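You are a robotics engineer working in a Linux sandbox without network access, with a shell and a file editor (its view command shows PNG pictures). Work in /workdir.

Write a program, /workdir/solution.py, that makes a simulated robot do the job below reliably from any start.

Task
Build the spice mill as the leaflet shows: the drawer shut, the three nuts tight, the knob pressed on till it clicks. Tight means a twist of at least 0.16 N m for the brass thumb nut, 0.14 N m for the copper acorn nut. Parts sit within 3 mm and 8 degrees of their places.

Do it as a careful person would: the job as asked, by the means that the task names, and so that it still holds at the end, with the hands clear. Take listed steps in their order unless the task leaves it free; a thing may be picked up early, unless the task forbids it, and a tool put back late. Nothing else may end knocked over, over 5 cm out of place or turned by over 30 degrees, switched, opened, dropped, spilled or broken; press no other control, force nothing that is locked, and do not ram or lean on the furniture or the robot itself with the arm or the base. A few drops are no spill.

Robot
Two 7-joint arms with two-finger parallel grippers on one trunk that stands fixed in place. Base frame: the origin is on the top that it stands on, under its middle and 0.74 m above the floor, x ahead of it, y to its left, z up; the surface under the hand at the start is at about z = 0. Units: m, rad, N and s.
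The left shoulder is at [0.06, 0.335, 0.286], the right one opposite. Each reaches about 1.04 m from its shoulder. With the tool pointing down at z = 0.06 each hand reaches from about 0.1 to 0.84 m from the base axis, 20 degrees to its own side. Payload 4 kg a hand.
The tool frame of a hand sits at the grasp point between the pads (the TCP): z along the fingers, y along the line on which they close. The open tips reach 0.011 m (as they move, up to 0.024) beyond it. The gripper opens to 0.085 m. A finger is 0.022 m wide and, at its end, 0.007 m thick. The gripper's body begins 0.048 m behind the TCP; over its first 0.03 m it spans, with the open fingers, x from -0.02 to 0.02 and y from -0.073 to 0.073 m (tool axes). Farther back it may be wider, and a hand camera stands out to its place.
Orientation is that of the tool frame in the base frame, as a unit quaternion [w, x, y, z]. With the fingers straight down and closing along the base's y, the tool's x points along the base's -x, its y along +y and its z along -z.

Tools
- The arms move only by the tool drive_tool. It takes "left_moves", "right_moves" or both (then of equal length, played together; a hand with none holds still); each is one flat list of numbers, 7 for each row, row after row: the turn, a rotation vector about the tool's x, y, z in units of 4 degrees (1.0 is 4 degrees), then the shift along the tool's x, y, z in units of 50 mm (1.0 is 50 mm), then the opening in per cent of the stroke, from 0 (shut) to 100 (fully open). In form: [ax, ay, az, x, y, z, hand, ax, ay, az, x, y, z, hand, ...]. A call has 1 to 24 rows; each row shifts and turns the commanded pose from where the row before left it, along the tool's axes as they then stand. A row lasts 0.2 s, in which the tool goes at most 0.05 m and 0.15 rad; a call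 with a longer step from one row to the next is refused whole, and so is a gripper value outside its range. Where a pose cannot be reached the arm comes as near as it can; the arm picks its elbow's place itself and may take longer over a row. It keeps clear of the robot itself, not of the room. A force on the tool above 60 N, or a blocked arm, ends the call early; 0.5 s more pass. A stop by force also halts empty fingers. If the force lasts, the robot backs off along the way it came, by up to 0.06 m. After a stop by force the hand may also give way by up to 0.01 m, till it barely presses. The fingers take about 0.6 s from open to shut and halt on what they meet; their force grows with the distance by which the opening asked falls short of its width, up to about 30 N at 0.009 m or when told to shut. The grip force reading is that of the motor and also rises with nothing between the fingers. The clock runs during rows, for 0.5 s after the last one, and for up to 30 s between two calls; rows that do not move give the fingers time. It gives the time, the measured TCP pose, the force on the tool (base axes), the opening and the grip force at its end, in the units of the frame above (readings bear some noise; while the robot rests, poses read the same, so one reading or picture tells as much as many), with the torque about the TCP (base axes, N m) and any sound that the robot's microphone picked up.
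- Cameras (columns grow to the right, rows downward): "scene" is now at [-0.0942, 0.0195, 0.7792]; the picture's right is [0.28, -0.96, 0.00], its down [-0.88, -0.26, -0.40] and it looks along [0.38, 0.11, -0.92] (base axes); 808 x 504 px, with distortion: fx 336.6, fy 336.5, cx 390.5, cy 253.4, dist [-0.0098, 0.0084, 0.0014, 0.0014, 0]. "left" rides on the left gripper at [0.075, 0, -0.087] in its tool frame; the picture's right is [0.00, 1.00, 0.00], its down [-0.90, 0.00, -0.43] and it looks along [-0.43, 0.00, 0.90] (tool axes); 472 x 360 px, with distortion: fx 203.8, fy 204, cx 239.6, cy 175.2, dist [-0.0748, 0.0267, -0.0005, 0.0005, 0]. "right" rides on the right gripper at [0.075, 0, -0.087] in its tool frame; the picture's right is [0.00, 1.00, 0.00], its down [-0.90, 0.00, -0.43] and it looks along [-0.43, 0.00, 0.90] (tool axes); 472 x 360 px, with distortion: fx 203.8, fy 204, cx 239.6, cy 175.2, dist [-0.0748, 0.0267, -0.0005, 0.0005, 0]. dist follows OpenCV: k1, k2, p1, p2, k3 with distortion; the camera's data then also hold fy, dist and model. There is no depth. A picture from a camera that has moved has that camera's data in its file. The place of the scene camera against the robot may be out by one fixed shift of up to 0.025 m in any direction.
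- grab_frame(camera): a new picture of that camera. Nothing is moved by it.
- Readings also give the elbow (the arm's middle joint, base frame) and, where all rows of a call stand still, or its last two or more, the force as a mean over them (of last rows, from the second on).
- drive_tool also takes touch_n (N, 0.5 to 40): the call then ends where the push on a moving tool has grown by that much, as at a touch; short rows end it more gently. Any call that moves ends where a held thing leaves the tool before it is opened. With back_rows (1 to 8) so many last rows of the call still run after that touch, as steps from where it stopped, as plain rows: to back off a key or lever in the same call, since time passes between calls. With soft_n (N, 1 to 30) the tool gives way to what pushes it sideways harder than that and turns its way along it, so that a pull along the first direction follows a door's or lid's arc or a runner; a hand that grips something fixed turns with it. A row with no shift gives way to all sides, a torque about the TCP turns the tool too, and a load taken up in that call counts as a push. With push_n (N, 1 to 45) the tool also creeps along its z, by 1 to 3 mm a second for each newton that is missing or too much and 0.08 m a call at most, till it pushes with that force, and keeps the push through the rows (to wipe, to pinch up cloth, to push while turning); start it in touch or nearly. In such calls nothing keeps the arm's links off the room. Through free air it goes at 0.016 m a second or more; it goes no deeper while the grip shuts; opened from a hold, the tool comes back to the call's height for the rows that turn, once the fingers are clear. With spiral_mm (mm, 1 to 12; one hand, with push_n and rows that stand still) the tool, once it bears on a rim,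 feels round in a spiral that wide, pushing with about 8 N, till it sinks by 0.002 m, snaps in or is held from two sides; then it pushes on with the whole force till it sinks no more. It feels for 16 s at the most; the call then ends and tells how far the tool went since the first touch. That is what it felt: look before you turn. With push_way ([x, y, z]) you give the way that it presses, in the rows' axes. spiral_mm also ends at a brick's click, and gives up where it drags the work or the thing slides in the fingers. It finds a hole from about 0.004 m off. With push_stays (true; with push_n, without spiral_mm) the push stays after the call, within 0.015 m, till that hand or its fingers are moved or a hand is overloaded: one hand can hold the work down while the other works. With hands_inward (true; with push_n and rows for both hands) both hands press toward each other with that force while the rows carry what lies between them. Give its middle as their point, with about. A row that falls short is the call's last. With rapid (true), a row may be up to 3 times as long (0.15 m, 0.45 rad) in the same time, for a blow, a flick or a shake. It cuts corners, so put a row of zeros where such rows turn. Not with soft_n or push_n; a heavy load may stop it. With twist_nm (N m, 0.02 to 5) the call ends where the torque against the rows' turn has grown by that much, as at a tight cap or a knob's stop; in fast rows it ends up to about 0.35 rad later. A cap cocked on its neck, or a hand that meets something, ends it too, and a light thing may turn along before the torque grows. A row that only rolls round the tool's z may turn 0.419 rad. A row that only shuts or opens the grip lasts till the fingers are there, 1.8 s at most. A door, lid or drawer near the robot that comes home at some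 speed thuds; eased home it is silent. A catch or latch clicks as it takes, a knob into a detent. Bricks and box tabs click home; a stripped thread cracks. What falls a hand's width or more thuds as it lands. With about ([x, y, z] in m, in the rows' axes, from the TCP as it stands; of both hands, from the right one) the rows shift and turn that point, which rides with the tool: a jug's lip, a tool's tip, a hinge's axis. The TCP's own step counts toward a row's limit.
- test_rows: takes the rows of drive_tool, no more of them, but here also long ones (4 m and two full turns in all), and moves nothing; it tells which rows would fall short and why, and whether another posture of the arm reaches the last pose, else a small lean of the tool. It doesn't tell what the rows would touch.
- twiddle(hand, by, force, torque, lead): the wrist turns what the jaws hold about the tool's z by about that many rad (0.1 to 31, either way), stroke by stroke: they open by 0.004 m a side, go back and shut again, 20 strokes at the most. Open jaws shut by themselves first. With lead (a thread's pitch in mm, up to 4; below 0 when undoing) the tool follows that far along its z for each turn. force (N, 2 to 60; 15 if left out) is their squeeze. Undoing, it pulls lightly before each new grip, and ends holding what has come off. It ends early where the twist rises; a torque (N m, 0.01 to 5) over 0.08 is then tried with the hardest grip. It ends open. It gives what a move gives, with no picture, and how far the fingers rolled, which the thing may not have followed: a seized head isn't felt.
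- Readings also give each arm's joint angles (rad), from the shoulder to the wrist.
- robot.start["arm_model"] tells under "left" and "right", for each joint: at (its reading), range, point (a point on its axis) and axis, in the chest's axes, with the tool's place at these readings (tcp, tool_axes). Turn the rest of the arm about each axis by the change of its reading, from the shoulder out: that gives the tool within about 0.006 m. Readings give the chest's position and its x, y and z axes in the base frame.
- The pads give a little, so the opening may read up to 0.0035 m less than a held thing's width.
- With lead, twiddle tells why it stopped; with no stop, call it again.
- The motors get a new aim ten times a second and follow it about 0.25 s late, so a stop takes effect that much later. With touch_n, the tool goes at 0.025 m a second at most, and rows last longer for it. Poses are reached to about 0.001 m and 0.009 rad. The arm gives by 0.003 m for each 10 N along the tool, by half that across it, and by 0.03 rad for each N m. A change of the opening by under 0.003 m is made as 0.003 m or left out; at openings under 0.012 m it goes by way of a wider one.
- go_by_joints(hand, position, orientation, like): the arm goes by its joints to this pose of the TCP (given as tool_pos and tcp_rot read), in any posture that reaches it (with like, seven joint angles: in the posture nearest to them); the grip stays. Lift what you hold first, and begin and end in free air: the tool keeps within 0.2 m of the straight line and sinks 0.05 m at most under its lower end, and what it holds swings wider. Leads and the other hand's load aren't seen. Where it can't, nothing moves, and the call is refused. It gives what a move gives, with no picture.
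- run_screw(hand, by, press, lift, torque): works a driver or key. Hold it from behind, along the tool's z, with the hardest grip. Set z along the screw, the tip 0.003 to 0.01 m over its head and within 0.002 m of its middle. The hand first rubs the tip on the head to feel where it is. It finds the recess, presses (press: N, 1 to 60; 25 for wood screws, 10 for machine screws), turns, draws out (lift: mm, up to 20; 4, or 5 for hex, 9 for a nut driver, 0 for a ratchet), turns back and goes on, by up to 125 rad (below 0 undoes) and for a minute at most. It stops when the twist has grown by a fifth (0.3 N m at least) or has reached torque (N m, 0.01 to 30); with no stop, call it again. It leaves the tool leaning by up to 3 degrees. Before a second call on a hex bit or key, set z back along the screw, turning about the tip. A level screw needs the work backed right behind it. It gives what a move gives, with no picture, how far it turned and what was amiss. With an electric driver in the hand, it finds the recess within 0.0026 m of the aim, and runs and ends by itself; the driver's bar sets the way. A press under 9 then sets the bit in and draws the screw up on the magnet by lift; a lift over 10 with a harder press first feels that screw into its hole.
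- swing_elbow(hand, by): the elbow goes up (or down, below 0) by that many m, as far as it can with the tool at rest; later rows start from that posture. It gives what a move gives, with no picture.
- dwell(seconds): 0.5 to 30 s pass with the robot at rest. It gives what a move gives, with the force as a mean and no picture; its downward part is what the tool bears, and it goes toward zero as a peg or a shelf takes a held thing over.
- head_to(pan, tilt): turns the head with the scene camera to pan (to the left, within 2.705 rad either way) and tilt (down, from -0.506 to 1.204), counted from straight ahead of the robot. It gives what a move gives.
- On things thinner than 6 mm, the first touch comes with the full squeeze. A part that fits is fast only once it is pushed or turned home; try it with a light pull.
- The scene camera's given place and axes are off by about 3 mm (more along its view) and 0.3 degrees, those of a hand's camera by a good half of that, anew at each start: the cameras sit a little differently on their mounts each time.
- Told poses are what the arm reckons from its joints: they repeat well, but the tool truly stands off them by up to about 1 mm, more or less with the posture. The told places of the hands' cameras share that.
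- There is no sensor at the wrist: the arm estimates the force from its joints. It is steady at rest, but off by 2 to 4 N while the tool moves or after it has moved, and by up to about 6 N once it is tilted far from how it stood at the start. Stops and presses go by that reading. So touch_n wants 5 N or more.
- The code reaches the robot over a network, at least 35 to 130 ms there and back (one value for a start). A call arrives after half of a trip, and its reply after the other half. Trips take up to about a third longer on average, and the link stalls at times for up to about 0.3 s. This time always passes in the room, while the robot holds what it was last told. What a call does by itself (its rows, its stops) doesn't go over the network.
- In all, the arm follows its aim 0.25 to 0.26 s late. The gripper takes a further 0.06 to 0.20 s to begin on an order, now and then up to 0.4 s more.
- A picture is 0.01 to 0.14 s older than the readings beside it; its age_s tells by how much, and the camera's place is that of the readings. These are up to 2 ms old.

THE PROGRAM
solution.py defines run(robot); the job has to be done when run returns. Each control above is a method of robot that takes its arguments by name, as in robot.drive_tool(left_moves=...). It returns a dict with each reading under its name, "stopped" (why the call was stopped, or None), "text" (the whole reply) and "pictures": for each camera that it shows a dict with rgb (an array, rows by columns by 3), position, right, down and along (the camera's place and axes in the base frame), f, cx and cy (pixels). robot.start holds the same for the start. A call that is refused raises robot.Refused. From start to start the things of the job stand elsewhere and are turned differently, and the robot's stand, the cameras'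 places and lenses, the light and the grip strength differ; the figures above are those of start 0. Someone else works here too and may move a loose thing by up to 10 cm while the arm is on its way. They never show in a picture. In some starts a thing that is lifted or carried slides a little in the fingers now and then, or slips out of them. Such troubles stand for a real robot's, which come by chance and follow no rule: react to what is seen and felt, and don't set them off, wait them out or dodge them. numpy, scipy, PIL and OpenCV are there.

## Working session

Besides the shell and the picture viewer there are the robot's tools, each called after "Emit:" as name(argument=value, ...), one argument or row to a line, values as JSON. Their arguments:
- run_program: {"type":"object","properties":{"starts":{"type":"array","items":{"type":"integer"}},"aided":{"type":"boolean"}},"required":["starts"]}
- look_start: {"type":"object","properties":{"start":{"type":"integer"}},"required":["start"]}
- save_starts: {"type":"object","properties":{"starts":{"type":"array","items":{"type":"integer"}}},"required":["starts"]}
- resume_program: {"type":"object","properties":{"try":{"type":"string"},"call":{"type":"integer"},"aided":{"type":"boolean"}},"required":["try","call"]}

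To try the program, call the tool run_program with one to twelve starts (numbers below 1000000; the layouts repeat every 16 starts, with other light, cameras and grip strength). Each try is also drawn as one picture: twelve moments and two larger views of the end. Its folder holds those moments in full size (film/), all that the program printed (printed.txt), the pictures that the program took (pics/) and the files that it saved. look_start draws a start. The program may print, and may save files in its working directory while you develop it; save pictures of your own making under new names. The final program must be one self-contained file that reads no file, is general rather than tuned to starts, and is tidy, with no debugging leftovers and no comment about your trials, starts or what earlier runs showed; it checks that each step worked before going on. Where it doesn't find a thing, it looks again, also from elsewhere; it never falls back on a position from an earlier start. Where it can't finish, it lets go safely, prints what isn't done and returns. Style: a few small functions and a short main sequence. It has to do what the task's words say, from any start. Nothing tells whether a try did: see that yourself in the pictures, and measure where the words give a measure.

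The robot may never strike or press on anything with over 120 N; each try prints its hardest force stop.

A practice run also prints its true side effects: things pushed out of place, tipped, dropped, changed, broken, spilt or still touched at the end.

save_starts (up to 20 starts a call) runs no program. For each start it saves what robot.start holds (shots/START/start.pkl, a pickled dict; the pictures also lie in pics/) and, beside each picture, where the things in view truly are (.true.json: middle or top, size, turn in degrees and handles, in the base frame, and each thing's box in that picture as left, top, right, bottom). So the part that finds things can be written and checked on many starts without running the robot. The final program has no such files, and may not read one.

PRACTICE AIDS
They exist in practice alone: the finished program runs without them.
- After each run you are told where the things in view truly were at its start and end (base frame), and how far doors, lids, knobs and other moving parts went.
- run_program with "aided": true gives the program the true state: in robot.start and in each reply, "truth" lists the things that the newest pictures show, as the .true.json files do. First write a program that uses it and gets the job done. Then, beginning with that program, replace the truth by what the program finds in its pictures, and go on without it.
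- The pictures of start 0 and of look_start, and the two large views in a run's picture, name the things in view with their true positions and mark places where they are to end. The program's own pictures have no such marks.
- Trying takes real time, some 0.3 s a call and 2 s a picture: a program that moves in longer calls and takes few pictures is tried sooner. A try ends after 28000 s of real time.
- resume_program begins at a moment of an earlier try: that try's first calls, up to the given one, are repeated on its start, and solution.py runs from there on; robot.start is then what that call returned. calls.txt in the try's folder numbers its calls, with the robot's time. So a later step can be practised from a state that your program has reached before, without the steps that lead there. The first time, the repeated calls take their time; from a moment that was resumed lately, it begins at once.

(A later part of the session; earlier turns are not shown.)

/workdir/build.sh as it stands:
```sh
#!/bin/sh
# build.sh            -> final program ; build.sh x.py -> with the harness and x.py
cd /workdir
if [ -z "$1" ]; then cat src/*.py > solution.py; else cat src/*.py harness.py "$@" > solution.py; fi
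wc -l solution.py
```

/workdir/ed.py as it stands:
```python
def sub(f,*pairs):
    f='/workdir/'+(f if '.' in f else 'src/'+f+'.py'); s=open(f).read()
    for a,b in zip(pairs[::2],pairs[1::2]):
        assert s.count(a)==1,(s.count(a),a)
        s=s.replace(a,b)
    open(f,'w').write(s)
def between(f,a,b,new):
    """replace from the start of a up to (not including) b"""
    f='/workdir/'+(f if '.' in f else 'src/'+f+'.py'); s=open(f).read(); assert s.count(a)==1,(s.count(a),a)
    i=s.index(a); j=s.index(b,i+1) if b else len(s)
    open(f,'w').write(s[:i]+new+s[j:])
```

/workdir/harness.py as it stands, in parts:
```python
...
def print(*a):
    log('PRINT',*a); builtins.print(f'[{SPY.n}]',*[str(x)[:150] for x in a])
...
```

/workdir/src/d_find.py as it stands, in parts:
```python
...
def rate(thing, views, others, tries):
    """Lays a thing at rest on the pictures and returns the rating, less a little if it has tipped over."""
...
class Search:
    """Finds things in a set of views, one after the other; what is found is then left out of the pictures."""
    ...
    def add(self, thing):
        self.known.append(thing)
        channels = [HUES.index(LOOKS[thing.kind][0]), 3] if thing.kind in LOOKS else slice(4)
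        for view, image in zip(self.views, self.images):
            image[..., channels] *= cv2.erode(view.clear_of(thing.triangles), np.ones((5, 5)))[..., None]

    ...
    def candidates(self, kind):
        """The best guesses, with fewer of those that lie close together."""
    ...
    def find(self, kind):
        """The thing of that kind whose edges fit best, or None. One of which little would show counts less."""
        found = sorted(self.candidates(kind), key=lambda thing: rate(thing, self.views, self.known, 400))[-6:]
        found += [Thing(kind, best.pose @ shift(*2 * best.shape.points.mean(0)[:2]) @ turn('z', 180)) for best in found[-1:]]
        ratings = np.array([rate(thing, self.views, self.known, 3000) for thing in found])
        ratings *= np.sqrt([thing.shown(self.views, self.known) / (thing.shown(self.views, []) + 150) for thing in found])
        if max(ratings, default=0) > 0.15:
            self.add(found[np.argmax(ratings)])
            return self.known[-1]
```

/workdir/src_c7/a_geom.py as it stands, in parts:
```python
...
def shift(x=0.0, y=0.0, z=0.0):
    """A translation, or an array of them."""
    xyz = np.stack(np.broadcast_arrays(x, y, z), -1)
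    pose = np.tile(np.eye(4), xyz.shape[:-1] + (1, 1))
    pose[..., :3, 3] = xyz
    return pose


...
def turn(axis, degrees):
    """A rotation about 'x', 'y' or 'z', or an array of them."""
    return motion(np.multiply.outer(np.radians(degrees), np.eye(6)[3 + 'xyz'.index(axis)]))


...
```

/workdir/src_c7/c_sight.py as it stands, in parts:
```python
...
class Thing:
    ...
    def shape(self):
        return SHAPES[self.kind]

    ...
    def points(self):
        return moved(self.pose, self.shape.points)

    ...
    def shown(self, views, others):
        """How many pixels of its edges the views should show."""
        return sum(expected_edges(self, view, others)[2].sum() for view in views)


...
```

```bash
cd /workdir && cat > var1.py <<'E'
def _find(self, kind):
    found = sorted(self.candidates(kind), key=lambda thing: rate(thing, self.views, self.known, 400))[-6:]
    found += [Thing(kind, best.pose @ shift(*2 * best.shape.points.mean(0)[:2]) @ turn('z', 180)) for best in found[-1:]]
    raw = np.array([rate(thing, self.views, self.known, 3000) for thing in found])
    ratings = raw*np.sqrt([thing.shown(self.views, self.known) / (thing.shown(self.views, []) + 150) for thing in found])
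    if len(found):
        i=np.argmax(ratings)
        if ratings[i]<0.19: print(kind,len(self.views),'raw %.2f pen %.2f shown %.0f/%.0f'%(raw[i],ratings[i],found[i].shown(self.views, self.known),found[i].shown(self.views, [])),flush=True)
    if max(ratings, default=0) > 0.1:
        self.add(found[np.argmax(ratings)])
        return self.known[-1]
Search.find=_find
E
ls surv | grep -E "start16|start40"; time python t31.py var1.py 026_start17_0 026_start29_0 032_start56_1 033_start40_1 033_start40_2 033_start56_2 026_start16_0 026_start29_2 026_start19_2 032_start46_1
```

```text
026_start16_0.pkl
026_start16_1.pkl
026_start16_2.pkl
032_start40_0.pkl
033_start40_0.pkl
033_start40_1.pkl
033_start40_2.pkl
knob 8 raw 0.17 pen 0.13 shown 216/216
acorn nut 8 raw 0.34 pen 0.18 shown 61/61
thumb nut 8 raw 0.23 pen 0.15 shown 143/210
knob 8 raw 0.19 pen 0.14 shown 163/163
knob 8 raw 0.20 pen 0.15 shown 163/163
knob 8 raw 0.20 pen 0.15 shown 163/163
knob 8 raw 0.20 pen 0.14 shown 154/154
knob 8 raw 0.11 pen 0.09 shown 208/208
drawer 8 raw 0.12 pen 0.10 shown 2228/2680
ring 8 raw 0.16 pen 0.13 shown 309/309
crank 8 raw 0.21 pen 0.19 shown 587/587
acorn nut 8 raw 0.28 pen 0.19 shown 125/125
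thumb nut 8 raw 0.26 pen 0.16 shown 102/102
10 | surveys, | 3 | bad: | 026_start29_2 ['knob none'] | 026_start19_2 ['drawer 10'] | 032_start46_1 ['ring 260']
real	1m42.820s
user	3m17.811s
sys	0m1.390s
```

```bash
cd /workdir && sed -i 's/if max(ratings, default=0) > 0.15:\n            self.add/X/' src/d_find.py && python - <<'E'
from ed import *
sub('d_find',"if max(ratings, default=0) > 0.15:","if max(ratings, default=0) > 0.14:")
E
time sh mk.sh
```

```text
0 15: box:r0 draw:r8/15° draw:r2 spin:l11/16° ring:l7/30° hopp:l4/15° pill:r3 pill:l3 brid:r3/15° thum:r9/15° thum:r2 thum:l2 cran:l1 acor:r8 acor:l3 knob:r0 sim 1508 cpu 33
1 15: hopp:l0 box:l0 draw:r1 spin:l6/25° ring:l7/30° hopp:l3 pill:r3 pill:l3 brid:r3/15° thum:r2 thum:l2 cran:r8 cran:r0 acor:r12/30° acor:r3 knob:l0 sim 1481 cpu 35
2 15: box:r0 draw:l2 spin:r17/17° spin:r7/52° ring:r7/30° hopp:l4/15° pill:r3 pill:r3/15° brid:r3/15° thum:r2 thum:l2 cran:l1 acor:r3 knob:l0 sim 1421 cpu 32
3 15: spin:l4/16° ring:r0 brid:r1 box:r0 draw:r1 spin:r8/22° ring:r7/30° hopp:r3 pill:l3 pill:l3 brid:r3 thum:l2 thum:l2 cran:r1 acor:r3 knob:l7/15° knob:l0 sim 1500 cpu 34
4 15: spin:r5/21° acor:r0 box:l0 draw:r1 spin:l8/37° ring:r7/30° hopp:l3 pill:r4/15° pill:r4/15° brid:r3/15° thum:l2 thum:r2 cran:l1 acor:l3 knob:l0 sim 1511 cpu 34
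5 15: box:r0 draw:l2 spin:r18/16° spin:l7/37° ring:l7/30° hopp:r3 pill:r3 pill:r3 brid:l3/15° thum:l2 thum:r2 cran:l1 acor:l8 acor:r3 knob:r0 sim 1431 cpu 37
6 15: spin:l2/2° brid:r0 box:l0 draw:l1 spin:l9/22° ring:r7/30° hopp:l3 pill:r3/15° pill:l3 brid:r3 thum:r3 thum:r2 cran:l1 acor:r3 knob:l0 sim 1493 cpu 31
7 15: spin:l3/7° brid:r0 cran:r0 box:r0 draw:l1 spin:l7/37° ring:l7/30° hopp:l4 pill:l3 pill:l3 brid:r3 thum:l3 thum:r2 cran:r1 acor:r3 knob:l0 sim 1420 cpu 37
8 15: box:r2/15° draw:l8/15° draw:r1 spin:r8/22° ring:l7/30° hopp:l3 pill:l3 pill:r3 brid:r3/15° thum:r2 thum:l2 cran:r1 acor:l3 knob:r0 sim 1481 cpu 31
9 15: thum:r0 box:r0 draw:l1 spin:r11/23° ring:r7/30° hopp:r3 pill:r3 pill:r3 brid:r3/15° thum:r3 thum:r2 cran:r1 acor:l8 acor:r3 knob:r0 sim 1330 cpu 31
10 15: hopp:r0 draw:l2 spin:l7/52° ring:l7/30° hopp:r3 pill:l3 pill:r3 brid:r3/15° thum:l2 thum:r8/15° thum:r2 cran:r1 acor:r3 knob:l0 sim 1421 cpu 30
11 15: draw:r1 spin:r7/35° ring:r5/30° hopp:r2/15° pill:r3 pill:r3 brid:l3/15° thum:l13/45° thum:r2 thum:r8/15° thum:l2 cran:r1 acor:l3 knob:r1 sim 1402 cpu 34
12 15: spin:r3/16° thum:r0 box:l0 draw:r2 spin:r9/40° ring:l7/30° hopp:l3 pill:l4/15° pill:l4/15° brid:l3/15° thum:r2 thum:r3 cran:r0 acor:l8 acor:r3 knob:l0 sim 1485 cpu 35
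13 15: pill:l0 box:r0 draw:r3 spin:l7/30° ring:l7/30° hopp:l3 pill:l3 pill:r3 brid:l3/15° thum:r2 thum:l2 cran:r2 acor:l8 acor:r3 knob:l0 sim 1479 cpu 40
14 15: spin:r5/30° box:r0 draw:l2 spin:r7/52° ring:l7/30° hopp:r3 pill:r3 pill:l3 brid:l4/15° thum:r2 thum:l2 cran:r1 acor:r9/15° acor:r3 knob:r7/15° knob:r0 sim 1493 cpu 40
15 15: cran:l0 box:r0 draw:l2 spin:r10/54° ring:l7/30° hopp:l5/15° pill:r4/15° pill:l3 brid:r3/15° thum:r2 thum:l2 cran:l1 acor:l3 knob:l7/15° knob:r0 sim 1513 cpu 32
real	4m34.992s
user	8m5.952s
sys	0m40.993s
```

```bash
cd /workdir && rm -rf src_c8 && cp -r src src_c8 && ./build.sh /dev/null && df -h . | tail -1 && ls
```

```text
1640 solution.py
/dev/vda        252G  6.8G   75G   9% /
bad.txt
build.sh
crops.pkl
crops.py
devlib.py
dv.py
e1.py
e10.py
e11.py
e2.py
e3.py
e4.py
e5.py
e6.py
e7.py
e8.py
e9.py
ed.py
harness.py
kin.pkl
lastpics.py
lg.sh
m1.py
m2.py
m3.py
m4.py
mk.sh
mock.py
o1.txt
o2.txt
p1.py
p2.py
p3.py
p4.py
pics
r1.txt
r2.txt
refine.py
refine.txt
ringpics.pkl
rs.py
runs
shots
side.py
solution.py
sp.py
src
src_c3
src_c5
src_c6
src_c7
src_c8
st.py
start0
surv
t1.py
t10.py
t11.py
t12.py
t13.py
t2.py
t20.py
t21.py
t22.py
t23.py
t24.py
t25.py
t26.py
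t27.py
t28.py
t29.py
t3.py
t30.py
t31.py
t32.py
t33.py
t34.py
t35.py
t36.py
t4.py
t5.py
t6.py
t7.py
t8.py
t9.py
tab.py
tt.py
v
va.py
var1.py
vw.py
why.sh
x1.py
x2.py
```

Emit:
run_program(
  starts=[48,49,50,52,53,54,55,57,58,59,62,63],
  aided=true,
)

```text
start 48: the program ran to its end; ended at 1984 s after 1014 calls; force stops 0; side effects: none; picture: runs/034_start48/film.png
truly, at the start (base frame, m): wooden mill box middle [0.382, 0.169, 0.064], turned 175.0 degrees; small wooden drawer middle [0.221, 0.357, 0.02], turned 176.0 degrees; steel burr spindle middle [0.068, -0.123, 0.01], turned 100.0 degrees; iron burr ring middle [0.35, 0.447, 0.011], turned -83.0 degrees; brass hopper middle [0.245, 0.482, 0.019], turned 17.0 degrees; brass bridge bar middle [0.295, 0.012, 0.022], turned -101.0 degrees; copper pillar middle [0.183, 0.258, 0.02], turned -112.0 degrees; copper pillar middle [0.402, 0.309, 0.02], turned -139.0 degrees; steel crank middle [0.218, -0.18, 0.012], turned -147.0 degrees; brass thumb nut middle [0.072, 0.231, 0.008], turned 101.0 degrees; brass thumb nut middle [0.21, -0.035, 0.008], turned -53.0 degrees; copper acorn nut middle [0.265, 0.182, 0.012], turned 17.0 degrees; black crank knob middle [0.179, 0.202, 0.016], turned -153.0 degrees; wooden parts board middle [0.34, -0.01, 0.011], turned -101.0 degrees; leaflet middle [0.607, 0.212, 0.133], turned -89.0 degrees
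truly, at the end (base frame, m): wooden mill box middle [0.502, -0.079, 0.064], turned -30.0 degrees; small wooden drawer middle [0.493, -0.094, 0.028], turned -30.0 degrees; steel burr spindle middle [0.502, -0.078, 0.102], turned 54.0 degrees; iron burr ring middle [0.503, -0.078, 0.071], turned 55.0 degrees; brass hopper middle [0.503, -0.078, 0.094], turned -13.0 degrees; brass bridge bar middle [0.502, -0.078, 0.117], turned 150.0 degrees; copper pillar middle [0.459, -0.054, 0.092], turned -35.0 degrees; steel crank middle [0.534, -0.097, 0.154], turned -30.0 degrees; brass thumb nut middle [0.545, -0.104, 0.128], turned -159.0 degrees; brass thumb nut middle [0.459, -0.054, 0.128], turned 42.0 degrees; copper acorn nut middle [0.503, -0.079, 0.164], turned -1.0 degrees; black crank knob middle [0.565, -0.115, 0.167], turned 163.0 degrees
[198] spindle in: the left arm was held up on its way

start 49: the program ran to its end; ended at 1987 s after 981 calls; force stops 0; side effects: none; picture: runs/034_start49/film.png
truly, at the start (base frame, m): wooden mill box middle [0.439, -0.025, 0.064], turned 11.0 degrees; small wooden drawer middle [0.188, -0.008, 0.02], turned -169.0 degrees; steel burr spindle middle [0.251, -0.255, 0.018], turned -72.0 degrees; iron burr ring middle [0.204, 0.158, 0.011], turned -70.0 degrees; brass hopper middle [0.493, 0.146, 0.019], turned 122.0 degrees; brass bridge bar middle [0.405, -0.278, 0.022], turned -87.0 degrees; copper pillar middle [0.296, 0.017, 0.02], turned 94.0 degrees; copper pillar middle [0.336, -0.064, 0.02], turned -116.0 degrees; steel crank middle [0.523, -0.188, 0.012], turned 109.0 degrees; brass thumb nut middle [0.322, 0.118, 0.008], turned 54.0 degrees; brass thumb nut middle [0.234,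 -0.232, 0.008], turned 16.0 degrees; black crank knob middle [0.327, -0.158, 0.016], turned 106.0 degrees; leaflet middle [0.664, -0.086, 0.133], turned -88.0 degrees; wooden parts board middle [0.454, -0.289, 0.011], turned -87.0 degrees
truly, at the end (base frame, m): wooden mill box middle [0.46, -0.043, 0.064], turned -148.0 degrees; small wooden drawer middle [0.451, -0.028, 0.028], turned -148.0 degrees; steel burr spindle middle [0.46, -0.044, 0.102], turned 26.0 degrees; iron burr ring middle [0.46, -0.044, 0.071], turned -102.0 degrees; brass hopper middle [0.461, -0.044, 0.094], turned 137.0 degrees; brass bridge bar middle [0.461, -0.044, 0.117], turned -148.0 degrees; copper pillar middle [0.418, -0.07, 0.092], turned 3.0 degrees; copper pillar middle [0.504, -0.018, 0.092], turned -135.0 degrees; steel crank middle [0.429, -0.063, 0.154], turned -148.0 degrees; brass thumb nut middle [0.418, -0.07, 0.128], turned 86.0 degrees; brass thumb nut middle [0.503, -0.017, 0.128], turned 105.0 degrees; copper acorn nut middle [0.46, -0.044, 0.164], turned 85.0 degrees; black crank knob middle [0.398, -0.082, 0.167], turned 44.0 degrees
[164] spindle in: the fingers did not close on the spindle

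start 50: the program ran to its end; ended at 2684 s after 1331 calls; force stops 0; side effects: none; picture: runs/034_start50/film.png
truly, at the start (base frame, m): wooden mill box middle [0.446, 0.103, 0.064], turned -94.0 degrees; small wooden drawer middle [0.386, 0.381, 0.02], turned 112.0 degrees; steel burr spindle middle [0.169, 0.135, 0.01], turned 23.0 degrees; iron burr ring middle [0.199, 0.265, 0.011], turned -99.0 degrees; brass hopper middle [0.22, 0.441, 0.019], turned -170.0 degrees; brass bridge bar middle [0.319, -0.087, 0.022], turned -95.0 degrees; copper pillar middle [0.232, 0.194, 0.02], turned 163.0 degrees; copper pillar middle [0.192, 0.136, 0.02], turned 149.0 degrees; steel crank middle [0.351, -0.24, 0.012], turned 55.0 degrees; brass thumb nut middle [0.274, -0.005, 0.008], turned -79.0 degrees; brass thumb nut middle [0.146, -0.164, 0.008], turned -64.0 degrees; copper acorn nut middle [0.188, -0.057, 0.012], turned -136.0 degrees; black crank knob middle [0.231, -0.233, 0.016], turned -148.0 degrees; wooden parts board middle [0.366, -0.104, 0.011], turned -95.0 degrees; leaflet middle [0.627, 0.101, 0.133], turned -95.0 degrees
truly, at the end (base frame, m): wooden mill box middle [0.484, 0.05, 0.064], turned -103.0 degrees; small wooden drawer middle [0.467, 0.055, 0.028], turned -103.0 degrees; steel burr spindle middle [0.484, 0.05, 0.102], turned 71.0 degrees; iron burr ring middle [0.484, 0.05, 0.071], turned -151.0 degrees; brass hopper middle [0.483, 0.05, 0.094], turned 123.0 degrees; brass bridge bar middle [0.484, 0.05, 0.117], turned -104.0 degrees; copper pillar middle [0.472, 0.001, 0.092], turned 167.0 degrees; copper pillar middle [0.496, 0.098, 0.092], turned 169.0 degrees; steel crank middle [0.476, 0.014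, 0.154], turned -103.0 degrees; brass thumb nut middle [0.473, 0.001, 0.128], turned -68.0 degrees; brass thumb nut middle [0.496, 0.099, 0.128], turned 53.0 degrees; copper acorn nut middle [0.484, 0.049, 0.164], turned -82.0 degrees; black crank knob middle [0.468, -0.022, 0.167], turned -144.0 degrees
[138] drawer in and shut: the drawer is not in the box
[223] drawer in and shut: the fingers met something on their way to the drawer
[365] drawer in and shut: the drawer did not go in
[647] hopper on: the hopper slipped out of the fingers

start 52: the program ran to its end; ended at 1831 s after 911 calls; force stops 0; side effects: none; picture: runs/034_start52/film.png
truly, at the start (base frame, m): wooden mill box middle [0.213, -0.017, 0.064], turned -168.0 degrees; small wooden drawer middle [0.371, 0.27, 0.02], turned -76.0 degrees; steel burr spindle middle [0.297, 0.019, 0.047], turned -127.0 degrees; iron burr ring middle [0.167, 0.311, 0.011], turned 100.0 degrees; brass hopper middle [0.394, 0.437, 0.019], turned -4.0 degrees; brass bridge bar middle [0.36, -0.202, 0.022], turned -92.0 degrees; copper pillar middle [0.474, 0.183, 0.02], turned -101.0 degrees; copper pillar middle [0.247, 0.117, 0.02], turned 68.0 degrees; steel crank middle [0.489, -0.01, 0.012], turned 41.0 degrees; brass thumb nut middle [0.263, -0.289, 0.008], turned 109.0 degrees; brass thumb nut middle [0.348, 0.139, 0.008], turned -51.0 degrees; copper acorn nut middle [0.384, 0.024, 0.012], turned -102.0 degrees; black crank knob middle [0.189, -0.21, 0.016], turned -10.0 degrees; wooden parts board middle [0.408, -0.216, 0.011], turned -92.0 degrees; leaflet middle [0.662, 0.064, 0.133], turned -97.0 degrees
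truly, at the end (base frame, m): wooden mill box middle [0.315, -0.002, 0.064], turned 133.0 degrees; small wooden drawer middle [0.328, 0.01, 0.028], turned 133.0 degrees; steel burr spindle middle [0.314, -0.002, 0.102], turned -53.0 degrees; iron burr ring middle [0.314, -0.002, 0.071], turned -121.0 degrees; brass hopper middle [0.314, -0.003, 0.094], turned -14.0 degrees; brass bridge bar middle [0.314, -0.003, 0.117], turned -47.0 degrees; copper pillar middle [0.28, 0.033, 0.092], turned -129.0 degrees; copper pillar middle [0.348, -0.038, 0.092], turned 108.0 degrees; steel crank middle [0.289, 0.024, 0.154], turned 133.0 degrees; brass thumb nut middle [0.349, -0.038, 0.128], turned -166.0 degrees; brass thumb nut middle [0.28, 0.034, 0.128], turned 28.0 degrees; copper acorn nut middle [0.313, -0.002, 0.164], turned -19.0 degrees; black crank knob middle [0.264, 0.051, 0.167], turned 25.0 degrees

start 53: the program ran to its end; ended at 2119 s after 1064 calls; force stops 0; side effects: none; picture: runs/034_start53/film.png
truly, at the start (base frame, m): wooden mill box middle [0.413, 0.093, 0.064], turned -151.0 degrees; small wooden drawer middle [0.454, 0.39, 0.02], turned -103.0 degrees; steel burr spindle middle [0.459, -0.185, 0.01], turned -100.0 degrees; iron burr ring middle [0.524, 0.296, 0.011], turned 171.0 degrees; brass hopper middle [0.304, 0.268, 0.019], turned 123.0 degrees; brass bridge bar middle [0.35, -0.093, 0.022], turned -100.0 degrees; copper pillar middle [0.303, 0.153, 0.02], turned -127.0 degrees; copper pillar middle [0.202, 0.162, 0.02], turned -102.0 degrees; steel crank middle [0.264, -0.113, 0.012], turned 13.0 degrees; brass thumb nut middle [0.288, 0.083, 0.008], turned -122.0 degrees; brass thumb nut middle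 [0.17, 0.104, 0.008], turned -87.0 degrees; copper acorn nut middle [0.248, -0.267, 0.012], turned 148.0 degrees; black crank knob middle [0.573, -0.171, 0.016], turned -55.0 degrees; wooden parts board middle [0.395, -0.114, 0.011], turned -100.0 degrees; leaflet middle [0.654, 0.139, 0.133], turned -100.0 degrees
truly, at the end (base frame, m): wooden mill box middle [0.418, 0.061, 0.064], turned 164.0 degrees; small wooden drawer middle [0.422, 0.078, 0.028], turned 164.0 degrees; steel burr spindle middle [0.418, 0.06, 0.102], turned 160.0 degrees; iron burr ring middle [0.418, 0.06, 0.071], turned 60.0 degrees; brass hopper middle [0.418, 0.06, 0.094], turned 72.0 degrees; brass bridge bar middle [0.419, 0.061, 0.117], turned -15.0 degrees; copper pillar middle [0.465, 0.047, 0.092], turned 165.0 degrees; copper pillar middle [0.37, 0.074, 0.092], turned -21.0 degrees; steel crank middle [0.383, 0.069, 0.154], turned 166.0 degrees; brass thumb nut middle [0.466, 0.047, 0.128], turned -65.0 degrees; copper acorn nut middle [0.418, 0.061, 0.164], turned -168.0 degrees; black crank knob middle [0.348, 0.078, 0.167], turned 43.0 degrees
[909] knob on: the knob is not on the mill

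start 54: the program ran to its end; ended at 3239 s after 1586 calls; force stops 0; side effects: none; picture: runs/034_start54/film.png
truly, at the start (base frame, m): wooden mill box middle [0.279, -0.032, 0.064], turned -66.0 degrees; small wooden drawer middle [0.325, 0.198, 0.02], turned 150.0 degrees; steel burr spindle middle [0.352, -0.124, 0.013], turned -175.0 degrees; iron burr ring middle [0.141, 0.144, 0.011], turned -145.0 degrees; brass hopper middle [0.435, 0.395, 0.019], turned 148.0 degrees; brass bridge bar middle [0.413, -0.098, 0.022], turned -78.0 degrees; copper pillar middle [0.305, 0.306, 0.02], turned -56.0 degrees; copper pillar middle [0.406, 0.053, 0.02], turned 98.0 degrees; steel crank middle [0.45, 0.125, 0.012], turned -112.0 degrees; brass thumb nut middle [0.661, -0.287, 0.008], turned 36.0 degrees; brass thumb nut middle [0.332, 0.104, 0.008], turned -165.0 degrees; copper acorn nut middle [0.471, -0.263, 0.012], turned 27.0 degrees; black crank knob middle [0.2, -0.259, 0.016], turned 118.0 degrees; leaflet middle [0.615, 0.143, 0.133], turned -81.0 degrees; wooden parts board middle [0.463, -0.101, 0.011], turned -78.0 degrees
truly, at the end (base frame, m): wooden mill box middle [0.301, -0.075, 0.064], turned 15.0 degrees; small wooden drawer middle [0.305, -0.094, 0.028], turned 14.0 degrees; steel burr spindle middle [0.301, -0.074, 0.102], turned -20.0 degrees; iron burr ring middle [0.301, -0.075, 0.071], turned 147.0 degrees; brass hopper middle [0.301, -0.075, 0.094], turned 92.0 degrees; brass bridge bar middle [0.3, -0.074, 0.117], turned -165.0 degrees; copper pillar middle [0.348, -0.062, 0.092], turned -120.0 degrees; copper pillar middle [0.252, -0.087, 0.092], turned -29.0 degrees; steel crank middle [0.313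, -0.039, 0.151], turned 70.0 degrees; brass thumb nut middle [0.252, -0.088, 0.128], turned 138.0 degrees; brass thumb nut middle [0.349, -0.062, 0.128], turned 119.0 degrees; copper acorn nut middle [0.456, -0.074, 0.018], turned 93.0 degrees; black crank knob middle [0.2, -0.259, 0.016], turned 118.0 degrees
[96] box stood ready: the spindle slipped out of the fingers
[400] hopper on: the hopper is no longer where it was
[934] acorn nut on: the acorn nut slipped out of the fingers
[1010] acorn nut on: the acorn nut slipped out of the fingers
[1088] acorn nut on: the acorn nut slipped out of the fingers
[1209] acorn nut on: no acorn nut is to be seen
[1333] acorn nut on: no acorn nut is to be seen
[1455] acorn nut on: no acorn nut is to be seen
[1577] acorn nut on: no acorn nut is to be seen
[1577] Not done: acorn nut on, acorn nut tight, crank along the box, knob on, knob clicked home, crank still along the box, drawer still shut

start 55: the program ran to its end; ended at 1939 s after 975 calls; force stops 0; side effects: none; picture: runs/034_start55/film.png
truly, at the start (base frame, m): wooden mill box middle [0.298, 0.217, 0.064], turned -22.0 degrees; small wooden drawer middle [0.339, 0.361, 0.02], turned 79.0 degrees; steel burr spindle middle [0.4, 0.148, 0.01], turned -89.0 degrees; iron burr ring middle [0.527, 0.256, 0.011], turned -120.0 degrees; brass bridge bar middle [0.385, -0.005, 0.022], turned -97.0 degrees; copper pillar middle [0.494, 0.194, 0.02], turned 51.0 degrees; copper pillar middle [0.53, 0.349, 0.02], turned 179.0 degrees; steel crank middle [0.292, 0.057, 0.012], turned -160.0 degrees; brass thumb nut middle [0.459, 0.253, 0.008], turned 124.0 degrees; brass thumb nut middle [0.221, -0.106, 0.008], turned 164.0 degrees; copper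 acorn nut middle [0.272, -0.112, 0.012], turned -85.0 degrees; black crank knob middle [0.423, -0.152, 0.016], turned 98.0 degrees; wooden parts board middle [0.432, -0.023, 0.011], turned -97.0 degrees; leaflet middle [0.672, 0.146, 0.133], turned -95.0 degrees
truly, at the end (base frame, m): wooden mill box middle [0.304, 0.126, 0.064], turned -17.0 degrees; small wooden drawer middle [0.298, 0.11, 0.028], turned -17.0 degrees; steel burr spindle middle [0.304, 0.127, 0.102], turned 66.0 degrees; iron burr ring middle [0.304, 0.127, 0.071], turned -60.0 degrees; brass hopper middle [0.305, 0.127, 0.094], turned 163.0 degrees; brass bridge bar middle [0.303, 0.127, 0.117], turned -17.0 degrees; copper pillar middle [0.256, 0.142, 0.092], turned -5.0 degrees; copper pillar middle [0.351, 0.112, 0.092], turned -45.0 degrees; steel crank middle [0.338, 0.116, 0.154], turned -18.0 degrees; brass thumb nut middle [0.352, 0.112, 0.128], turned 159.0 degrees; brass thumb nut middle [0.256, 0.142, 0.128], turned -84.0 degrees; copper acorn nut middle [0.304, 0.127, 0.164], turned -173.0 degrees; black crank knob middle [0.373, 0.105, 0.167], turned 130.0 degrees
[339] first pillar on: the pillar slipped out of the fingers

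start 57: the program ran to its end; ended at 1824 s after 934 calls; force stops 0; side effects: none; picture: runs/034_start57/film.png
truly, at the start (base frame, m): wooden mill box middle [0.391, -0.123, 0.064], turned 33.0 degrees; small wooden drawer middle [0.163, -0.07, 0.02], turned 30.0 degrees; steel burr spindle middle [0.538, -0.366, 0.014], turned -23.0 degrees; iron burr ring middle [0.17, 0.079, 0.011], turned 129.0 degrees; brass hopper middle [0.401, 0.188, 0.019], turned -80.0 degrees; brass bridge bar middle [0.416, -0.288, 0.022], turned -75.0 degrees; copper pillar middle [0.216, 0.296, 0.02], turned 161.0 degrees; copper pillar middle [0.523, -0.148, 0.02], turned 104.0 degrees; steel crank middle [0.446, -0.497, 0.012], turned 34.0 degrees; brass thumb nut middle [0.398, 0.031, 0.008], turned 68.0 degrees; brass thumb nut middle [0.253, -0.039, 0.008], turned 74.0 degrees; copper acorn nut middle [0.304, -0.249, 0.012], turned -165.0 degrees; black crank knob middle [0.635, -0.357, 0.016], turned 89.0 degrees; wooden parts board middle [0.466, -0.288, 0.011], turned -75.0 degrees; leaflet middle [0.663, -0.013, 0.133], turned -76.0 degrees
truly, at the end (base frame, m): wooden mill box middle [0.395, 0.028, 0.064], turned 30.0 degrees; small wooden drawer middle [0.403, 0.012, 0.028], turned 30.0 degrees; steel burr spindle middle [0.395, 0.029, 0.103], turned -156.0 degrees; iron burr ring middle [0.395, 0.029, 0.071], turned 71.0 degrees; brass hopper middle [0.395, 0.029, 0.094], turned 26.0 degrees; brass bridge bar middle [0.395, 0.029, 0.117], turned -150.0 degrees; copper pillar middle [0.351, 0.004, 0.092], turned 1.0 degrees; steel crank middle [0.427, 0.047, 0.153], turned 30.0 degrees; brass thumb nut middle [0.438, 0.053,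 0.128], turned 140.0 degrees; brass thumb nut middle [0.351, 0.003, 0.128], turned 120.0 degrees; copper acorn nut middle [0.396, 0.029, 0.164], turned 97.0 degrees; black crank knob middle [0.459, 0.065, 0.166], turned 163.0 degrees
[336] bridge on: the bridge slipped out of the fingers

start 58: the program ran to its end; ended at 1977 s after 1001 calls; force stops 0; side effects: none; picture: runs/034_start58/film.png
truly, at the start (base frame, m): wooden mill box middle [0.328, -0.093, 0.064], turned -175.0 degrees; small wooden drawer middle [0.146, -0.105, 0.02], turned -94.0 degrees; steel burr spindle middle [0.505, -0.503, 0.01], turned -141.0 degrees; iron burr ring middle [0.369, 0.202, 0.011], turned -170.0 degrees; brass hopper middle [0.383, 0.062, 0.019], turned -126.0 degrees; brass bridge bar middle [0.386, -0.338, 0.022], turned -82.0 degrees; copper pillar middle [0.464, -0.055, 0.02], turned -176.0 degrees; copper pillar middle [0.202, 0.095, 0.02], turned -53.0 degrees; steel crank middle [0.487, -0.119, 0.012], turned 160.0 degrees; brass thumb nut middle [0.287, -0.208, 0.008], turned -37.0 degrees; copper acorn nut middle [0.474, -0.203, 0.012], turned 60.0 degrees; black crank knob middle [0.222, -0.295, 0.016], turned 36.0 degrees; wooden parts board middle [0.436, -0.343, 0.011], turned -81.0 degrees; leaflet middle [0.65, -0.042, 0.133], turned -88.0 degrees
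truly, at the end (base frame, m): wooden mill box middle [0.334, -0.119, 0.064], turned -174.0 degrees; small wooden drawer middle [0.332, -0.101, 0.028], turned -174.0 degrees; steel burr spindle middle [0.333, -0.119, 0.103], turned -88.0 degrees; iron burr ring middle [0.333, -0.12, 0.071], turned -126.0 degrees; brass hopper middle [0.333, -0.12, 0.094], turned -122.0 degrees; brass bridge bar middle [0.333, -0.12, 0.117], turned 6.0 degrees; copper pillar middle [0.384, -0.113, 0.092], turned 160.0 degrees; copper pillar middle [0.284, -0.125, 0.092], turned -127.0 degrees; steel crank middle [0.296, -0.124, 0.153], turned -172.0 degrees; brass thumb nut middle [0.284, -0.125, 0.128], turned 38.0 degrees; brass thumb nut middle [0.383, -0.114, 0.128], turned -51.0 degrees; copper acorn nut middle [0.332, -0.12, 0.164], turned -125.0 degrees; black crank knob middle [0.26, -0.129, 0.166], turned 51.0 degrees
[110] drawer in and shut: the drawer is no longer where it was

start 59: the program ran to its end; ended at 2067 s after 1157 calls; force stops 0; side effects: none; picture: runs/034_start59/film.png
truly, at the start (base frame, m): wooden mill box middle [0.487, -0.007, 0.064], turned 171.0 degrees; small wooden drawer middle [0.269, -0.109, 0.02], turned 162.0 degrees; steel burr spindle middle [0.653, -0.07, 0.01], turned 94.0 degrees; iron burr ring middle [0.157, 0.086, 0.011], turned -26.0 degrees; brass hopper middle [0.39, 0.222, 0.019], turned 1.0 degrees; brass bridge bar middle [0.63, 0.188, 0.022], turned -11.0 degrees; copper pillar middle [0.411, 0.138, 0.02], turned 99.0 degrees; copper pillar middle [0.25, 0.16, 0.02], turned 75.0 degrees; steel crank middle [0.342, 0.116, 0.012], turned 152.0 degrees; brass thumb nut middle [0.911, 0.04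, 0.008], turned 92.0 degrees; brass thumb nut middle [0.759, -0.097, 0.008], turned 60.0 degrees; copper acorn nut middle [0.659, 0.09, 0.012], turned 104.0 degrees; black crank knob middle [0.678, -0.005, 0.016], turned -163.0 degrees; leaflet middle [0.38, 0.4, 0.133], turned 10.0 degrees; wooden parts board middle [0.651, 0.233, 0.011], turned -11.0 degrees
truly, at the end (base frame, m): wooden mill box middle [0.487, -0.006, 0.064], turned 171.0 degrees; small wooden drawer middle [0.49, 0.011, 0.028], turned 171.0 degrees; steel burr spindle middle [0.487, -0.007, 0.102], turned -15.0 degrees; iron burr ring middle [0.487, -0.006, 0.071], turned -133.0 degrees; brass hopper middle [0.488, -0.006, 0.094], turned -18.0 degrees; brass bridge bar middle [0.487, -0.007, 0.117], turned -9.0 degrees; copper pillar middle [0.536, -0.015, 0.092], turned -76.0 degrees; copper pillar middle [0.439, 0.002, 0.092], turned -7.0 degrees; steel crank middle [0.45, -0.001, 0.153], turned 171.0 degrees; brass thumb nut middle [0.537, -0.015, 0.128], turned -154.0 degrees; brass thumb nut middle [0.438, 0.001, 0.128], turned 147.0 degrees; copper acorn nut middle [0.486, -0.007, 0.164], turned -67.0 degrees; black crank knob middle [0.414, 0.005, 0.166], turned -79.0 degrees
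[302] second pillar on: the pillar slipped out of the fingers

start 62: the program ran to its end; ended at 2345 s after 1201 calls; force stops 0; side effects: none; picture: runs/034_start62/film.png
truly, at the start (base frame, m): wooden mill box middle [0.298, -0.014, 0.064], turned -104.0 degrees; small wooden drawer middle [0.144, -0.06, 0.02], turned -116.0 degrees; steel burr spindle middle [0.374, -0.014, 0.049], turned -171.0 degrees; iron burr ring middle [0.358, 0.344, 0.011], turned 30.0 degrees; brass hopper middle [0.14, 0.125, 0.019], turned -82.0 degrees; brass bridge bar middle [0.178, -0.264, 0.022], turned -100.0 degrees; copper pillar middle [0.373, 0.144, 0.02], turned 150.0 degrees; copper pillar middle [0.32, -0.135, 0.02], turned 106.0 degrees; steel crank middle [0.239, -0.143, 0.012], turned -75.0 degrees; brass thumb nut middle [0.406, -0.352, 0.008], turned -137.0 degrees; brass thumb nut middle [0.281, 0.092, 0.008], turned -153.0 degrees; copper acorn nut middle [0.309, -0.408, 0.012], turned 167.0 degrees; black crank knob middle [0.503, -0.324, 0.016], turned -18.0 degrees; leaflet middle [0.605, -0.08, 0.133], turned -101.0 degrees; wooden parts board middle [0.223, -0.285, 0.011], turned -100.0 degrees
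truly, at the end (base frame, m): wooden mill box middle [0.408, -0.023, 0.064], turned -105.0 degrees; small wooden drawer middle [0.392, -0.018, 0.028], turned -105.0 degrees; steel burr spindle middle [0.409, -0.023, 0.102], turned 159.0 degrees; iron burr ring middle [0.409, -0.024, 0.071], turned -65.0 degrees; brass hopper middle [0.409, -0.024, 0.094], turned -41.0 degrees; brass bridge bar middle [0.409, -0.023, 0.117], turned 75.0 degrees; copper pillar middle [0.396, -0.071, 0.092], turned 75.0 degrees; copper pillar middle [0.422, 0.025, 0.092], turned -141.0 degrees; steel crank middle [0.399, -0.058, 0.154], turned -105.0 degrees; brass thumb nut middle [0.422, 0.025, 0.128], turned -37.0 degrees; brass thumb nut middle [0.396, -0.072, 0.128], turned -120.0 degrees; copper acorn nut middle [0.409, -0.023, 0.164], turned 9.0 degrees; black crank knob middle [0.39, -0.093, 0.167], turned 37.0 degrees
[231] drawer in and shut: the drawer is no longer where it was

start 63: the program ran to its end; ended at 2628 s after 1329 calls; force stops 60, the hardest at 117 N; side effects: none; picture: runs/034_start63/film.png
truly, at the start (base frame, m): wooden mill box middle [0.618, -0.014, 0.064], turned -174.0 degrees; small wooden drawer middle [0.725, 0.139, 0.02], turned -87.0 degrees; steel burr spindle middle [0.197, -0.087, 0.01], turned 47.0 degrees; iron burr ring middle [0.691, 0.271, 0.011], turned 65.0 degrees; brass hopper middle [0.836, 0.198, 0.019], turned -69.0 degrees; brass bridge bar middle [0.315, -0.003, 0.022], turned -168.0 degrees; copper pillar middle [0.719, -0.001, 0.02], turned 89.0 degrees; copper pillar middle [0.514, -0.103, 0.02], turned -135.0 degrees; steel crank middle [0.415, 0.098, 0.012], turned 99.0 degrees; brass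 thumb nut middle [0.466, -0.084, 0.008], turned -41.0 degrees; brass thumb nut middle [0.619, 0.111, 0.008], turned 106.0 degrees; copper acorn nut middle [0.474, 0.045, 0.012], turned -144.0 degrees; black crank knob middle [0.329, -0.227, 0.016], turned -102.0 degrees; leaflet middle [0.596, -0.28, 0.133], turned -173.0 degrees; wooden parts board middle [0.313, -0.052, 0.011], turned -168.0 degrees
truly, at the end (base frame, m): wooden mill box middle [0.448, 0.077, 0.064], turned -174.0 degrees; small wooden drawer middle [0.793, 0.152, 0.02], turned -130.0 degrees; steel burr spindle middle [-0.002, -0.274, 0.01], turned -69.0 degrees; iron burr ring middle [0.728, 0.341, 0.011], turned 23.0 degrees; brass hopper middle [0.837, 0.199, 0.019], turned -68.0 degrees; copper pillar middle [0.759, 0.022, 0.02], turned 75.0 degrees; brass thumb nut middle [-0.056, 0.071, 0.008], turned -74.0 degrees; brass thumb nut middle [0.692, 0.345, 0.008], turned 67.0 degrees; black crank knob middle [0.383, -0.118, 0.012], turned 21.0 degrees
[157] box stood ready: the box slipped out of the fingers
[406] drawer in and shut: no drawer is to be seen
[547] drawer in and shut: no drawer is to be seen
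[730] drawer in and shut: no drawer is to be seen
[882] drawer in and shut: no drawer is to be seen
[1027] drawer in and shut: no drawer is to be seen
[1165] drawer in and shut: no drawer is to be seen
[1321] drawer in and shut: no drawer is to be seen
[1321] Not done: drawer in and shut, spindle in, burr ring in, hopper on, first pillar on, second pillar on, bridge on, first thumb nut on, first thumb nut tight, seco
```

```bash
cd /workdir && head -90 runs/034_start63/log.txt | cut -c1-230
```

```text
[0 0s p-1] STEP table found
[4 19s p-1] STEP parts found
[5 21s p-1]    go_by_joints right {} [0.49, -0.3564, 0.5952] [-2.6, -0.1, -0.8] 0.0852 stopped (right hand): the force on the tool passed its limit at 73 N (the readings are from after th    
[7 24s p-1]    drive_tool right {} [0.4957, -0.3581, 0.5022] [0.1, 0.1, 0.0] 0.0852 stopped in row 8 (right hand): the force on the tool passed its limit at 60 N (the readings are from    
[22 46s p3]    drive_tool right {} [0.5267, 0.0958, 0.2181] [-1.2, 0.1, 3.5] 0.0852 stopped in row 11 (right hand): the force on the tool passed its limit at 60 N (the readings are fro    
[31 61s p5]    drive_tool right {} [0.4794, -0.3495, 0.3595] [-0.5, 1.3, 1.5] 0.0852 stopped in row 1 (right hand): the arm was blocked (hand on something outside); the commanded pose i    
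[41 74s p7]    survey leaflet 0.02 moved [4.7 3.3 0. ] 0.0 err [353.9  16.7  -0.1] yaw 38.5
[46 112s p7]    go_by_joints right {} [0.4986, -0.3553, 0.5381] [-2.3, 2.1, -0.2] 0.0852 stopped (right hand): the force on the tool passed its limit at 72 N (the readings are from after th    
[48 114s p7]    drive_tool right {} [0.4961, -0.357, 0.5169] [-1.6, 1.7, 0.6] 0.0852 stopped in row 7 (right hand): the force on the tool passed its limit at 60 N (the readings are from    
[51 116s p8]    drive_tool right {} [0.4973, -0.3594, 0.5109] [0.1, 0.0, 0.2] 0.0852 stopped in row 5 (right hand): the force on the tool passed its limit at 61 N (the readings are from    
[58 127s p10]    drive_tool right {} [0.6596, -0.3521, 0.2147] [-1.4, 4.2, -0.4] 0.0848 stopped in row 19 (right hand): the arm was blocked (upper arm on something outside); the commanded     
[99 199s p19]    drive_tool right {} [0.4775, -0.3501, 0.3597] [-2.2, 1.7, 0.7] 0.0852 stopped in row 1 (right hand): the arm was blocked (hand on something outside); the commanded pose i    
[113 218s p22]    survey leaflet 0.00 moved [0.5 0.1 0. ] 0.1 
[118 259s p22]    go_by_joints right {} [0.4569, -0.3616, 0.6965] [-2.2, 2.1, -1.6] 0.0852 stopped (right hand): the force on the tool passed its limit at 78 N (the readings are from after th    
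[120 261s p22]    drive_tool right {} [0.4761, -0.3637, 0.6895] [-1.5, 0.2, 0.2] 0.0852 stopped in row 5 (right hand): the force on the tool passed its limit at 66 N (the readings are from    
[129 276s p24]   inspect spindle tilt 107 err [ 109.3 -226.9   -0.6] tilt 107.1/97
[131 279s p24]    drive_tool left {} [0.4359, -0.1242, 0.2037] [5.9, 3.6, 0.6] 0.086 stopped in row 2 (right hand): the arm was blocked (upper arm on something outside); the commanded p    
[132 279s p25]    inspect thumb nut 0.00 moved [0. 0. 0.] 0.0 err [-0.4  3.2 -0.4]
[132 279s p25]   inspect thumb nut tilt 0 err [-0.4  3.2 -0.4]
[132 279s p25]   survey 5
[132 279s p25] STEP box stood ready
[147 307s p28]    pick box 0.45 moved [ 0.4 -0.   0. ] 0.0 err [ 0.  -0.5 -0.7] yaw -0.3
[151 310s p29]    pick box 0.49 moved [-0.3 -0.   0. ] 0.1 err [-0.2 -0.6 -0.7] yaw -0.4
[155 318s p29]   pick box left cost 1.6 tilt 15 w 0.0336 F 42.7 [0.6886 0.3103 0.1016]
[157 324s p29]    drive_tool left {} [0.5604, 0.1809, 0.2005] [0.9, 0.0, -0.5] 0.0 stopped in row 12 (left hand): the held thing left the tool; the commanded pose is now the measured     
[157 324s p29]    heard: thud
[157 324s p29] PRINT box stood ready: the box slipped out of the fingers
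[165 336s p29]    go_by_joints right {} [0.4998, -0.3544, 0.5016] [-0.7, 0.1, -0.1] 0.0852 stopped (right hand): the force on the tool passed its limit at 81 N (the readings are from after th    
[167 339s p29]    drive_tool right {} [0.4623, -0.3604, 0.3688] [-1.5, 1.6, 1.7] 0.0852 stopped in row 11 (right hand): the force on the tool passed its limit at 60 N (the readings are fro    
[174 351s p31]    drive_tool right {} [0.4729, -0.0942, 0.2179] [1.5, 1.7, 1.0] 0.0852 stopped in row 18 (right hand): the arm was blocked (upper arm on something outside); the commanded     
[191 378s p35]    drive_tool right {} [0.4784, -0.3494, 0.3586] [-0.2, 0.4, 0.2] 0.0852 stopped in row 1 (right hand): the arm was blocked (hand on something outside); the commanded pose i    
[201 392s p37]    survey leaflet 0.00 moved [ 9.  -2.3  0. ] 0.1 
[208 427s p37]    drive_tool right {} [0.4726, -0.3506, 0.3528] [-1.8, 0.9, 1.9] 0.0852 stopped in row 6 (right hand): the arm was blocked (hand on something outside); the commanded pose i    
[211 429s p38]    drive_tool right {} [0.5093, -0.3475, 0.3363] [-1.8, -0.9, 0.8] 0.0852 stopped in row 6 (right hand): the force on the tool passed its limit at 63 N (the readings are from    
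[218 439s p40]    drive_tool right {} [0.6596, -0.3496, 0.2123] [-1.1, 1.1, -0.4] 0.0852 stopped in row 20 (right hand): the arm was blocked (hand on something outside); the commanded pose     
[243 473s p46]    drive_tool right {} [0.4776, -0.3502, 0.3582] [-0.1, 2.3, 0.1] 0.0852 stopped in row 1 (right hand): the arm was blocked (hand on something outside); the commanded pose i    
[270 514s p52]    survey leaflet 0.01 moved [-4.2 -3.9  0. ] 0.2 
[275 555s p52]    go_by_joints right {} [0.4995, -0.3546, 0.4856] [-0.4, -1.1, 0.0] 0.0852 stopped (right hand): the force on the tool passed its limit at 97 N (the readings are from after th    
[279 568s p52]    joints swing_elbow right [1.361, 0.614, -0.386, 1.658, 0.545, 0.895, 1.424]
[287 577s p54]    inspect bridge 0.35 moved [-0.3  0.   0.4] 1.3 err [-0.4  0.3  1. ] yaw 0.2 tilt 1.3/0
[287 577s p54]   inspect bridge tilt 0 err [-0.1  0.3  0.7] yaw 0.1
[292 591s p54]    drive_tool right {} [0.4797, -0.35, 0.359] [-3.4, 0.9, 1.2] 0.0852 stopped in row 1 (right hand): the arm was blocked (hand on something outside); the commanded pose i    
[298 603s p55]   inspect ring tilt 0 err [-1.1 -0.  -0. ]
[303 614s p55]    go_by_joints right {} [0.501, -0.355, 0.521] [-0.2, 1.2, -1.0] 0.0848 stopped (right hand): the force on the tool passed its limit at 69 N (the readings are from after th    
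[305 619s p55]    drive_tool right {} [0.5091, -0.3267, 0.3673] [-1.9, 3.5, -0.7] 0.0852 stopped in row 18 (right hand): the force on the tool passed its limit at 68 N (the readings are fro    
[308 623s p56]    drive_tool right {} [0.5117, -0.3599, 0.2576] [-1.5, -4.5, 2.6] 0.0852 stopped in row 13 (right hand): the force on the tool passed its limit at 87 N (the readings are fro    
[311 626s p57]    drive_tool right {} [0.492, -0.3619, 0.2147] [-2.1, 0.5, -2.0] 0.0852 stopped in row 9 (right hand): the force on the tool passed its limit at 60 N (the readings are from    
[312 626s p58]   inspect spindle tilt 94 err [ 423.2 -191.1   -9.2] tilt 93.8/97
[314 631s p58]    drive_tool right {} [0.5753, -0.3535, 0.1977] [-1.8, -3.4, -2.1] 0.0852 stopped in row 14 (right hand): the force on the tool passed its limit at 72 N (the readings are fro    
[317 634s p59]    drive_tool right {} [0.6133, -0.3467, 0.1889] [-0.4, -0.2, -3.3] 0.0852 stopped in row 8 (right hand): the force on the tool passed its limit at 88 N (the readings are from    
[323 644s p61]   inspect crank tilt 0 err [ 528.8 -595.6    0. ] yaw -77.9
[325 650s p61]    drive_tool right {} [0.4659, -0.0629, 0.094] [6.3, 1.5, -2.3] 0.0852 stopped in row 22 (right hand): the force on the tool passed its limit at 75 N (the readings are fro    
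[335 666s p64]    inspect pillar 0.30 moved [-0.2  0.1 -0.3] 0.2 err [-2.2 -0.8 -0.1]
[335 666s p64]   inspect pillar tilt 0 err [-1.9 -0.8  0.2]
[349 688s p67]    inspect acorn nut 0.27 moved [ 0.7 -0.4  0.9] 2.4 err [-0.5  0.   1.6] tilt 2.4/0
[349 688s p67]   inspect acorn nut tilt 0 err [-1.2  0.4  0.7]
[356 704s p68]    drive_tool right {} [0.174, 0.1634, 0.0918] [-0.1, -1.2, -0.6] 0.0852 stopped in row 7 (right hand): the force on the tool passed its limit at 60 N (the readings are from    
[361 708s p70]    inspect thumb nut 0.10 moved [ 0.1  0.1 -0.1] 1.2 err [ 74.8 -12.1   4.2] tilt 62.5/0
[361 708s p70]   inspect thumb nut tilt 62 err [ 74.8 -12.1   4.2] tilt 62.5/0
[361 708s p70]   survey 10
[368 722s p71]    drive_tool right {} [0.4768, -0.3499, 0.3578] [-3.1, 1.8, 1.0] 0.0852 stopped in row 1 (right hand): the arm was blocked (hand on something outside); the commanded pose i    
[379 745s p72]    go_by_joints right {} [0.4777, -0.3588, 0.6406] [-2.1, 0.7, 0.4] 0.0852 stopped (right hand): the force on the tool passed its limit at 105 N (the readings are from after t    
[385 757s p73]    pick box 0.52 moved [-0.8  0.3  0. ] 0.4 err [-1.  -0.4 -0.8] yaw -0.1
[389 760s p74]    pick box 0.51 moved [0.1 0.1 0. ] 0.2 err [-0.9 -0.3 -0.8] yaw 0.1
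[393 765s p74]   pick box right cost 0.0 tilt 1 w 0.0332 F 42.8 [0.5047 0.1258 0.102 ]
[397 770s p75]    see_load box 0.46 moved [-0.  -0.   8.9] 0.0 err [-0.5 -0.9  0.8] yaw 0.3
[397 770s p75]    <genexpr> box 0.46 moved [-0.  -0.   0.3] 0.0 err [-0.5 -1.   0.1] yaw 0.3
[397 770s p75]    <genexpr> box 0.46 moved [ 0.   0.  -0.5] 0.0 err [-0.5 -0.9  0.2] yaw 0.3
[402 775s p75]    drive_tool right {'touch_n': 6} [0.4095, -0.0361, 0.0825] [-1.8, 0.2, -5.0] 0.0332 stopped in row 6 (right hand): the force on the tool changed by as much as was asked; the commanded     
[402 775s p75]   lower left 0.4 tilt 0
[406 778s p76]    put_down box 0.51 moved [ 0.5 -0.2  0. ] 0.3 err [-0.5 -0.2 -0.5] yaw -0.3
[406 778s p76]   put_down [0.4 0.  0. ]
[406 778s p76] STEP drawer in and shut
[406 778s p76] PRINT drawer in and shut: no drawer is to be seen
[413 789s p76]    drive_tool right {} [0.4763, -0.3495, 0.3587] [-0.1, 1.2, 0.7] 0.0848 stopped in row 1 (right hand): the arm was blocked (hand on something outside); the commanded pose i    
[415 793s p76]    go_by_joints right {} [0.4916, -0.3542, 0.4222] [-5.7, 26.8, 3.9] 0.0832 stopped (right hand): the force on the tool passed its limit at 66 N (the readings are from after th    
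[441 832s p82]    drive_tool right {} [0.4796, -0.349, 0.3578] [-1.0, 0.5, 0.5] 0.0848 stopped in row 1 (right hand): the arm was blocked (hand on something outside); the commanded pose i    
[451 845s p84]    survey leaflet 0.01 moved [4.8 1.1 0. ] 0.1 
[456 877s p84]    go_by_joints right {} [0.5002, -0.3552, 0.4866] [-2.0, 1.2, -2.6] 0.0848 stopped (right hand): the force on the tool passed its limit at 67 N (the readings are from after th    
[458 880s p84]    drive_tool right {} [0.4927, -0.3555, 0.4494] [-0.4, 0.9, -1.3] 0.0852 stopped in row 8 (right hand): the arm was blocked; the commanded pose is now the measured one    
[461 883s p85]    drive_tool right {} [0.5056, -0.3547, 0.4244] [-1.9, 1.4, 0.4] 0.0852 stopped in row 6 (right hand): the force on the tool passed its limit at 60 N (the readings are from    
[468 893s p87]    drive_tool right {} [0.6349, -0.3498, 0.2225] [-0.9, -1.4, -0.8] 0.0852 stopped in row 16 (right hand): the arm was blocked (upper arm on something outside); the commanded     
[523 986s p99]    survey leaflet 0.01 moved [-2.2  1.1  0. ] 0.1 
[528 1027s p99]    go_by_joints right {} [0.498, -0.3553, 0.5585] [-2.2, 0.0, -0.1] 0.0852 stopped (right hand): the force on the tool passed its limit at 86 N (the readings are from after th    
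[530 1031s p99]    drive_tool right {} [0.6203, -0.3349, 0.4044] [-2.0, -1.7, 0.1] 0.0852 stopped in row 14 (right hand): the force on the tool passed its limit at 71 N (the readings are fro    
[533 1035s p100]    drive_tool right {} [0.6551, -0.3319, 0.3455] [-2.0, -1.2, 0.4] 0.0852 stopped in row 11 (right hand): the force on the tool passed its limit at 89 N (the readings are fro    
[539 1046s p102]   inspect spindle tilt 91 err [ 711.5 -111.6   -6.4] tilt 91.1/97
[541 1053s p102]    drive_tool right {} [0.7561, -0.3292, 0.1015] [-1.7, 2.0, 1.3] 0.0852 stopped in row 24 (right hand): the arm was blocked (hand on something outside); the commanded pose     
[542 1053s p103]   inspect crank tilt 0 err [ 679.1 -581.1   -0.1] yaw -63.5
[547 1065s p104]   inspect thumb nut tilt 91 err [149.1 144.5   4.1] tilt 91.1/0
```

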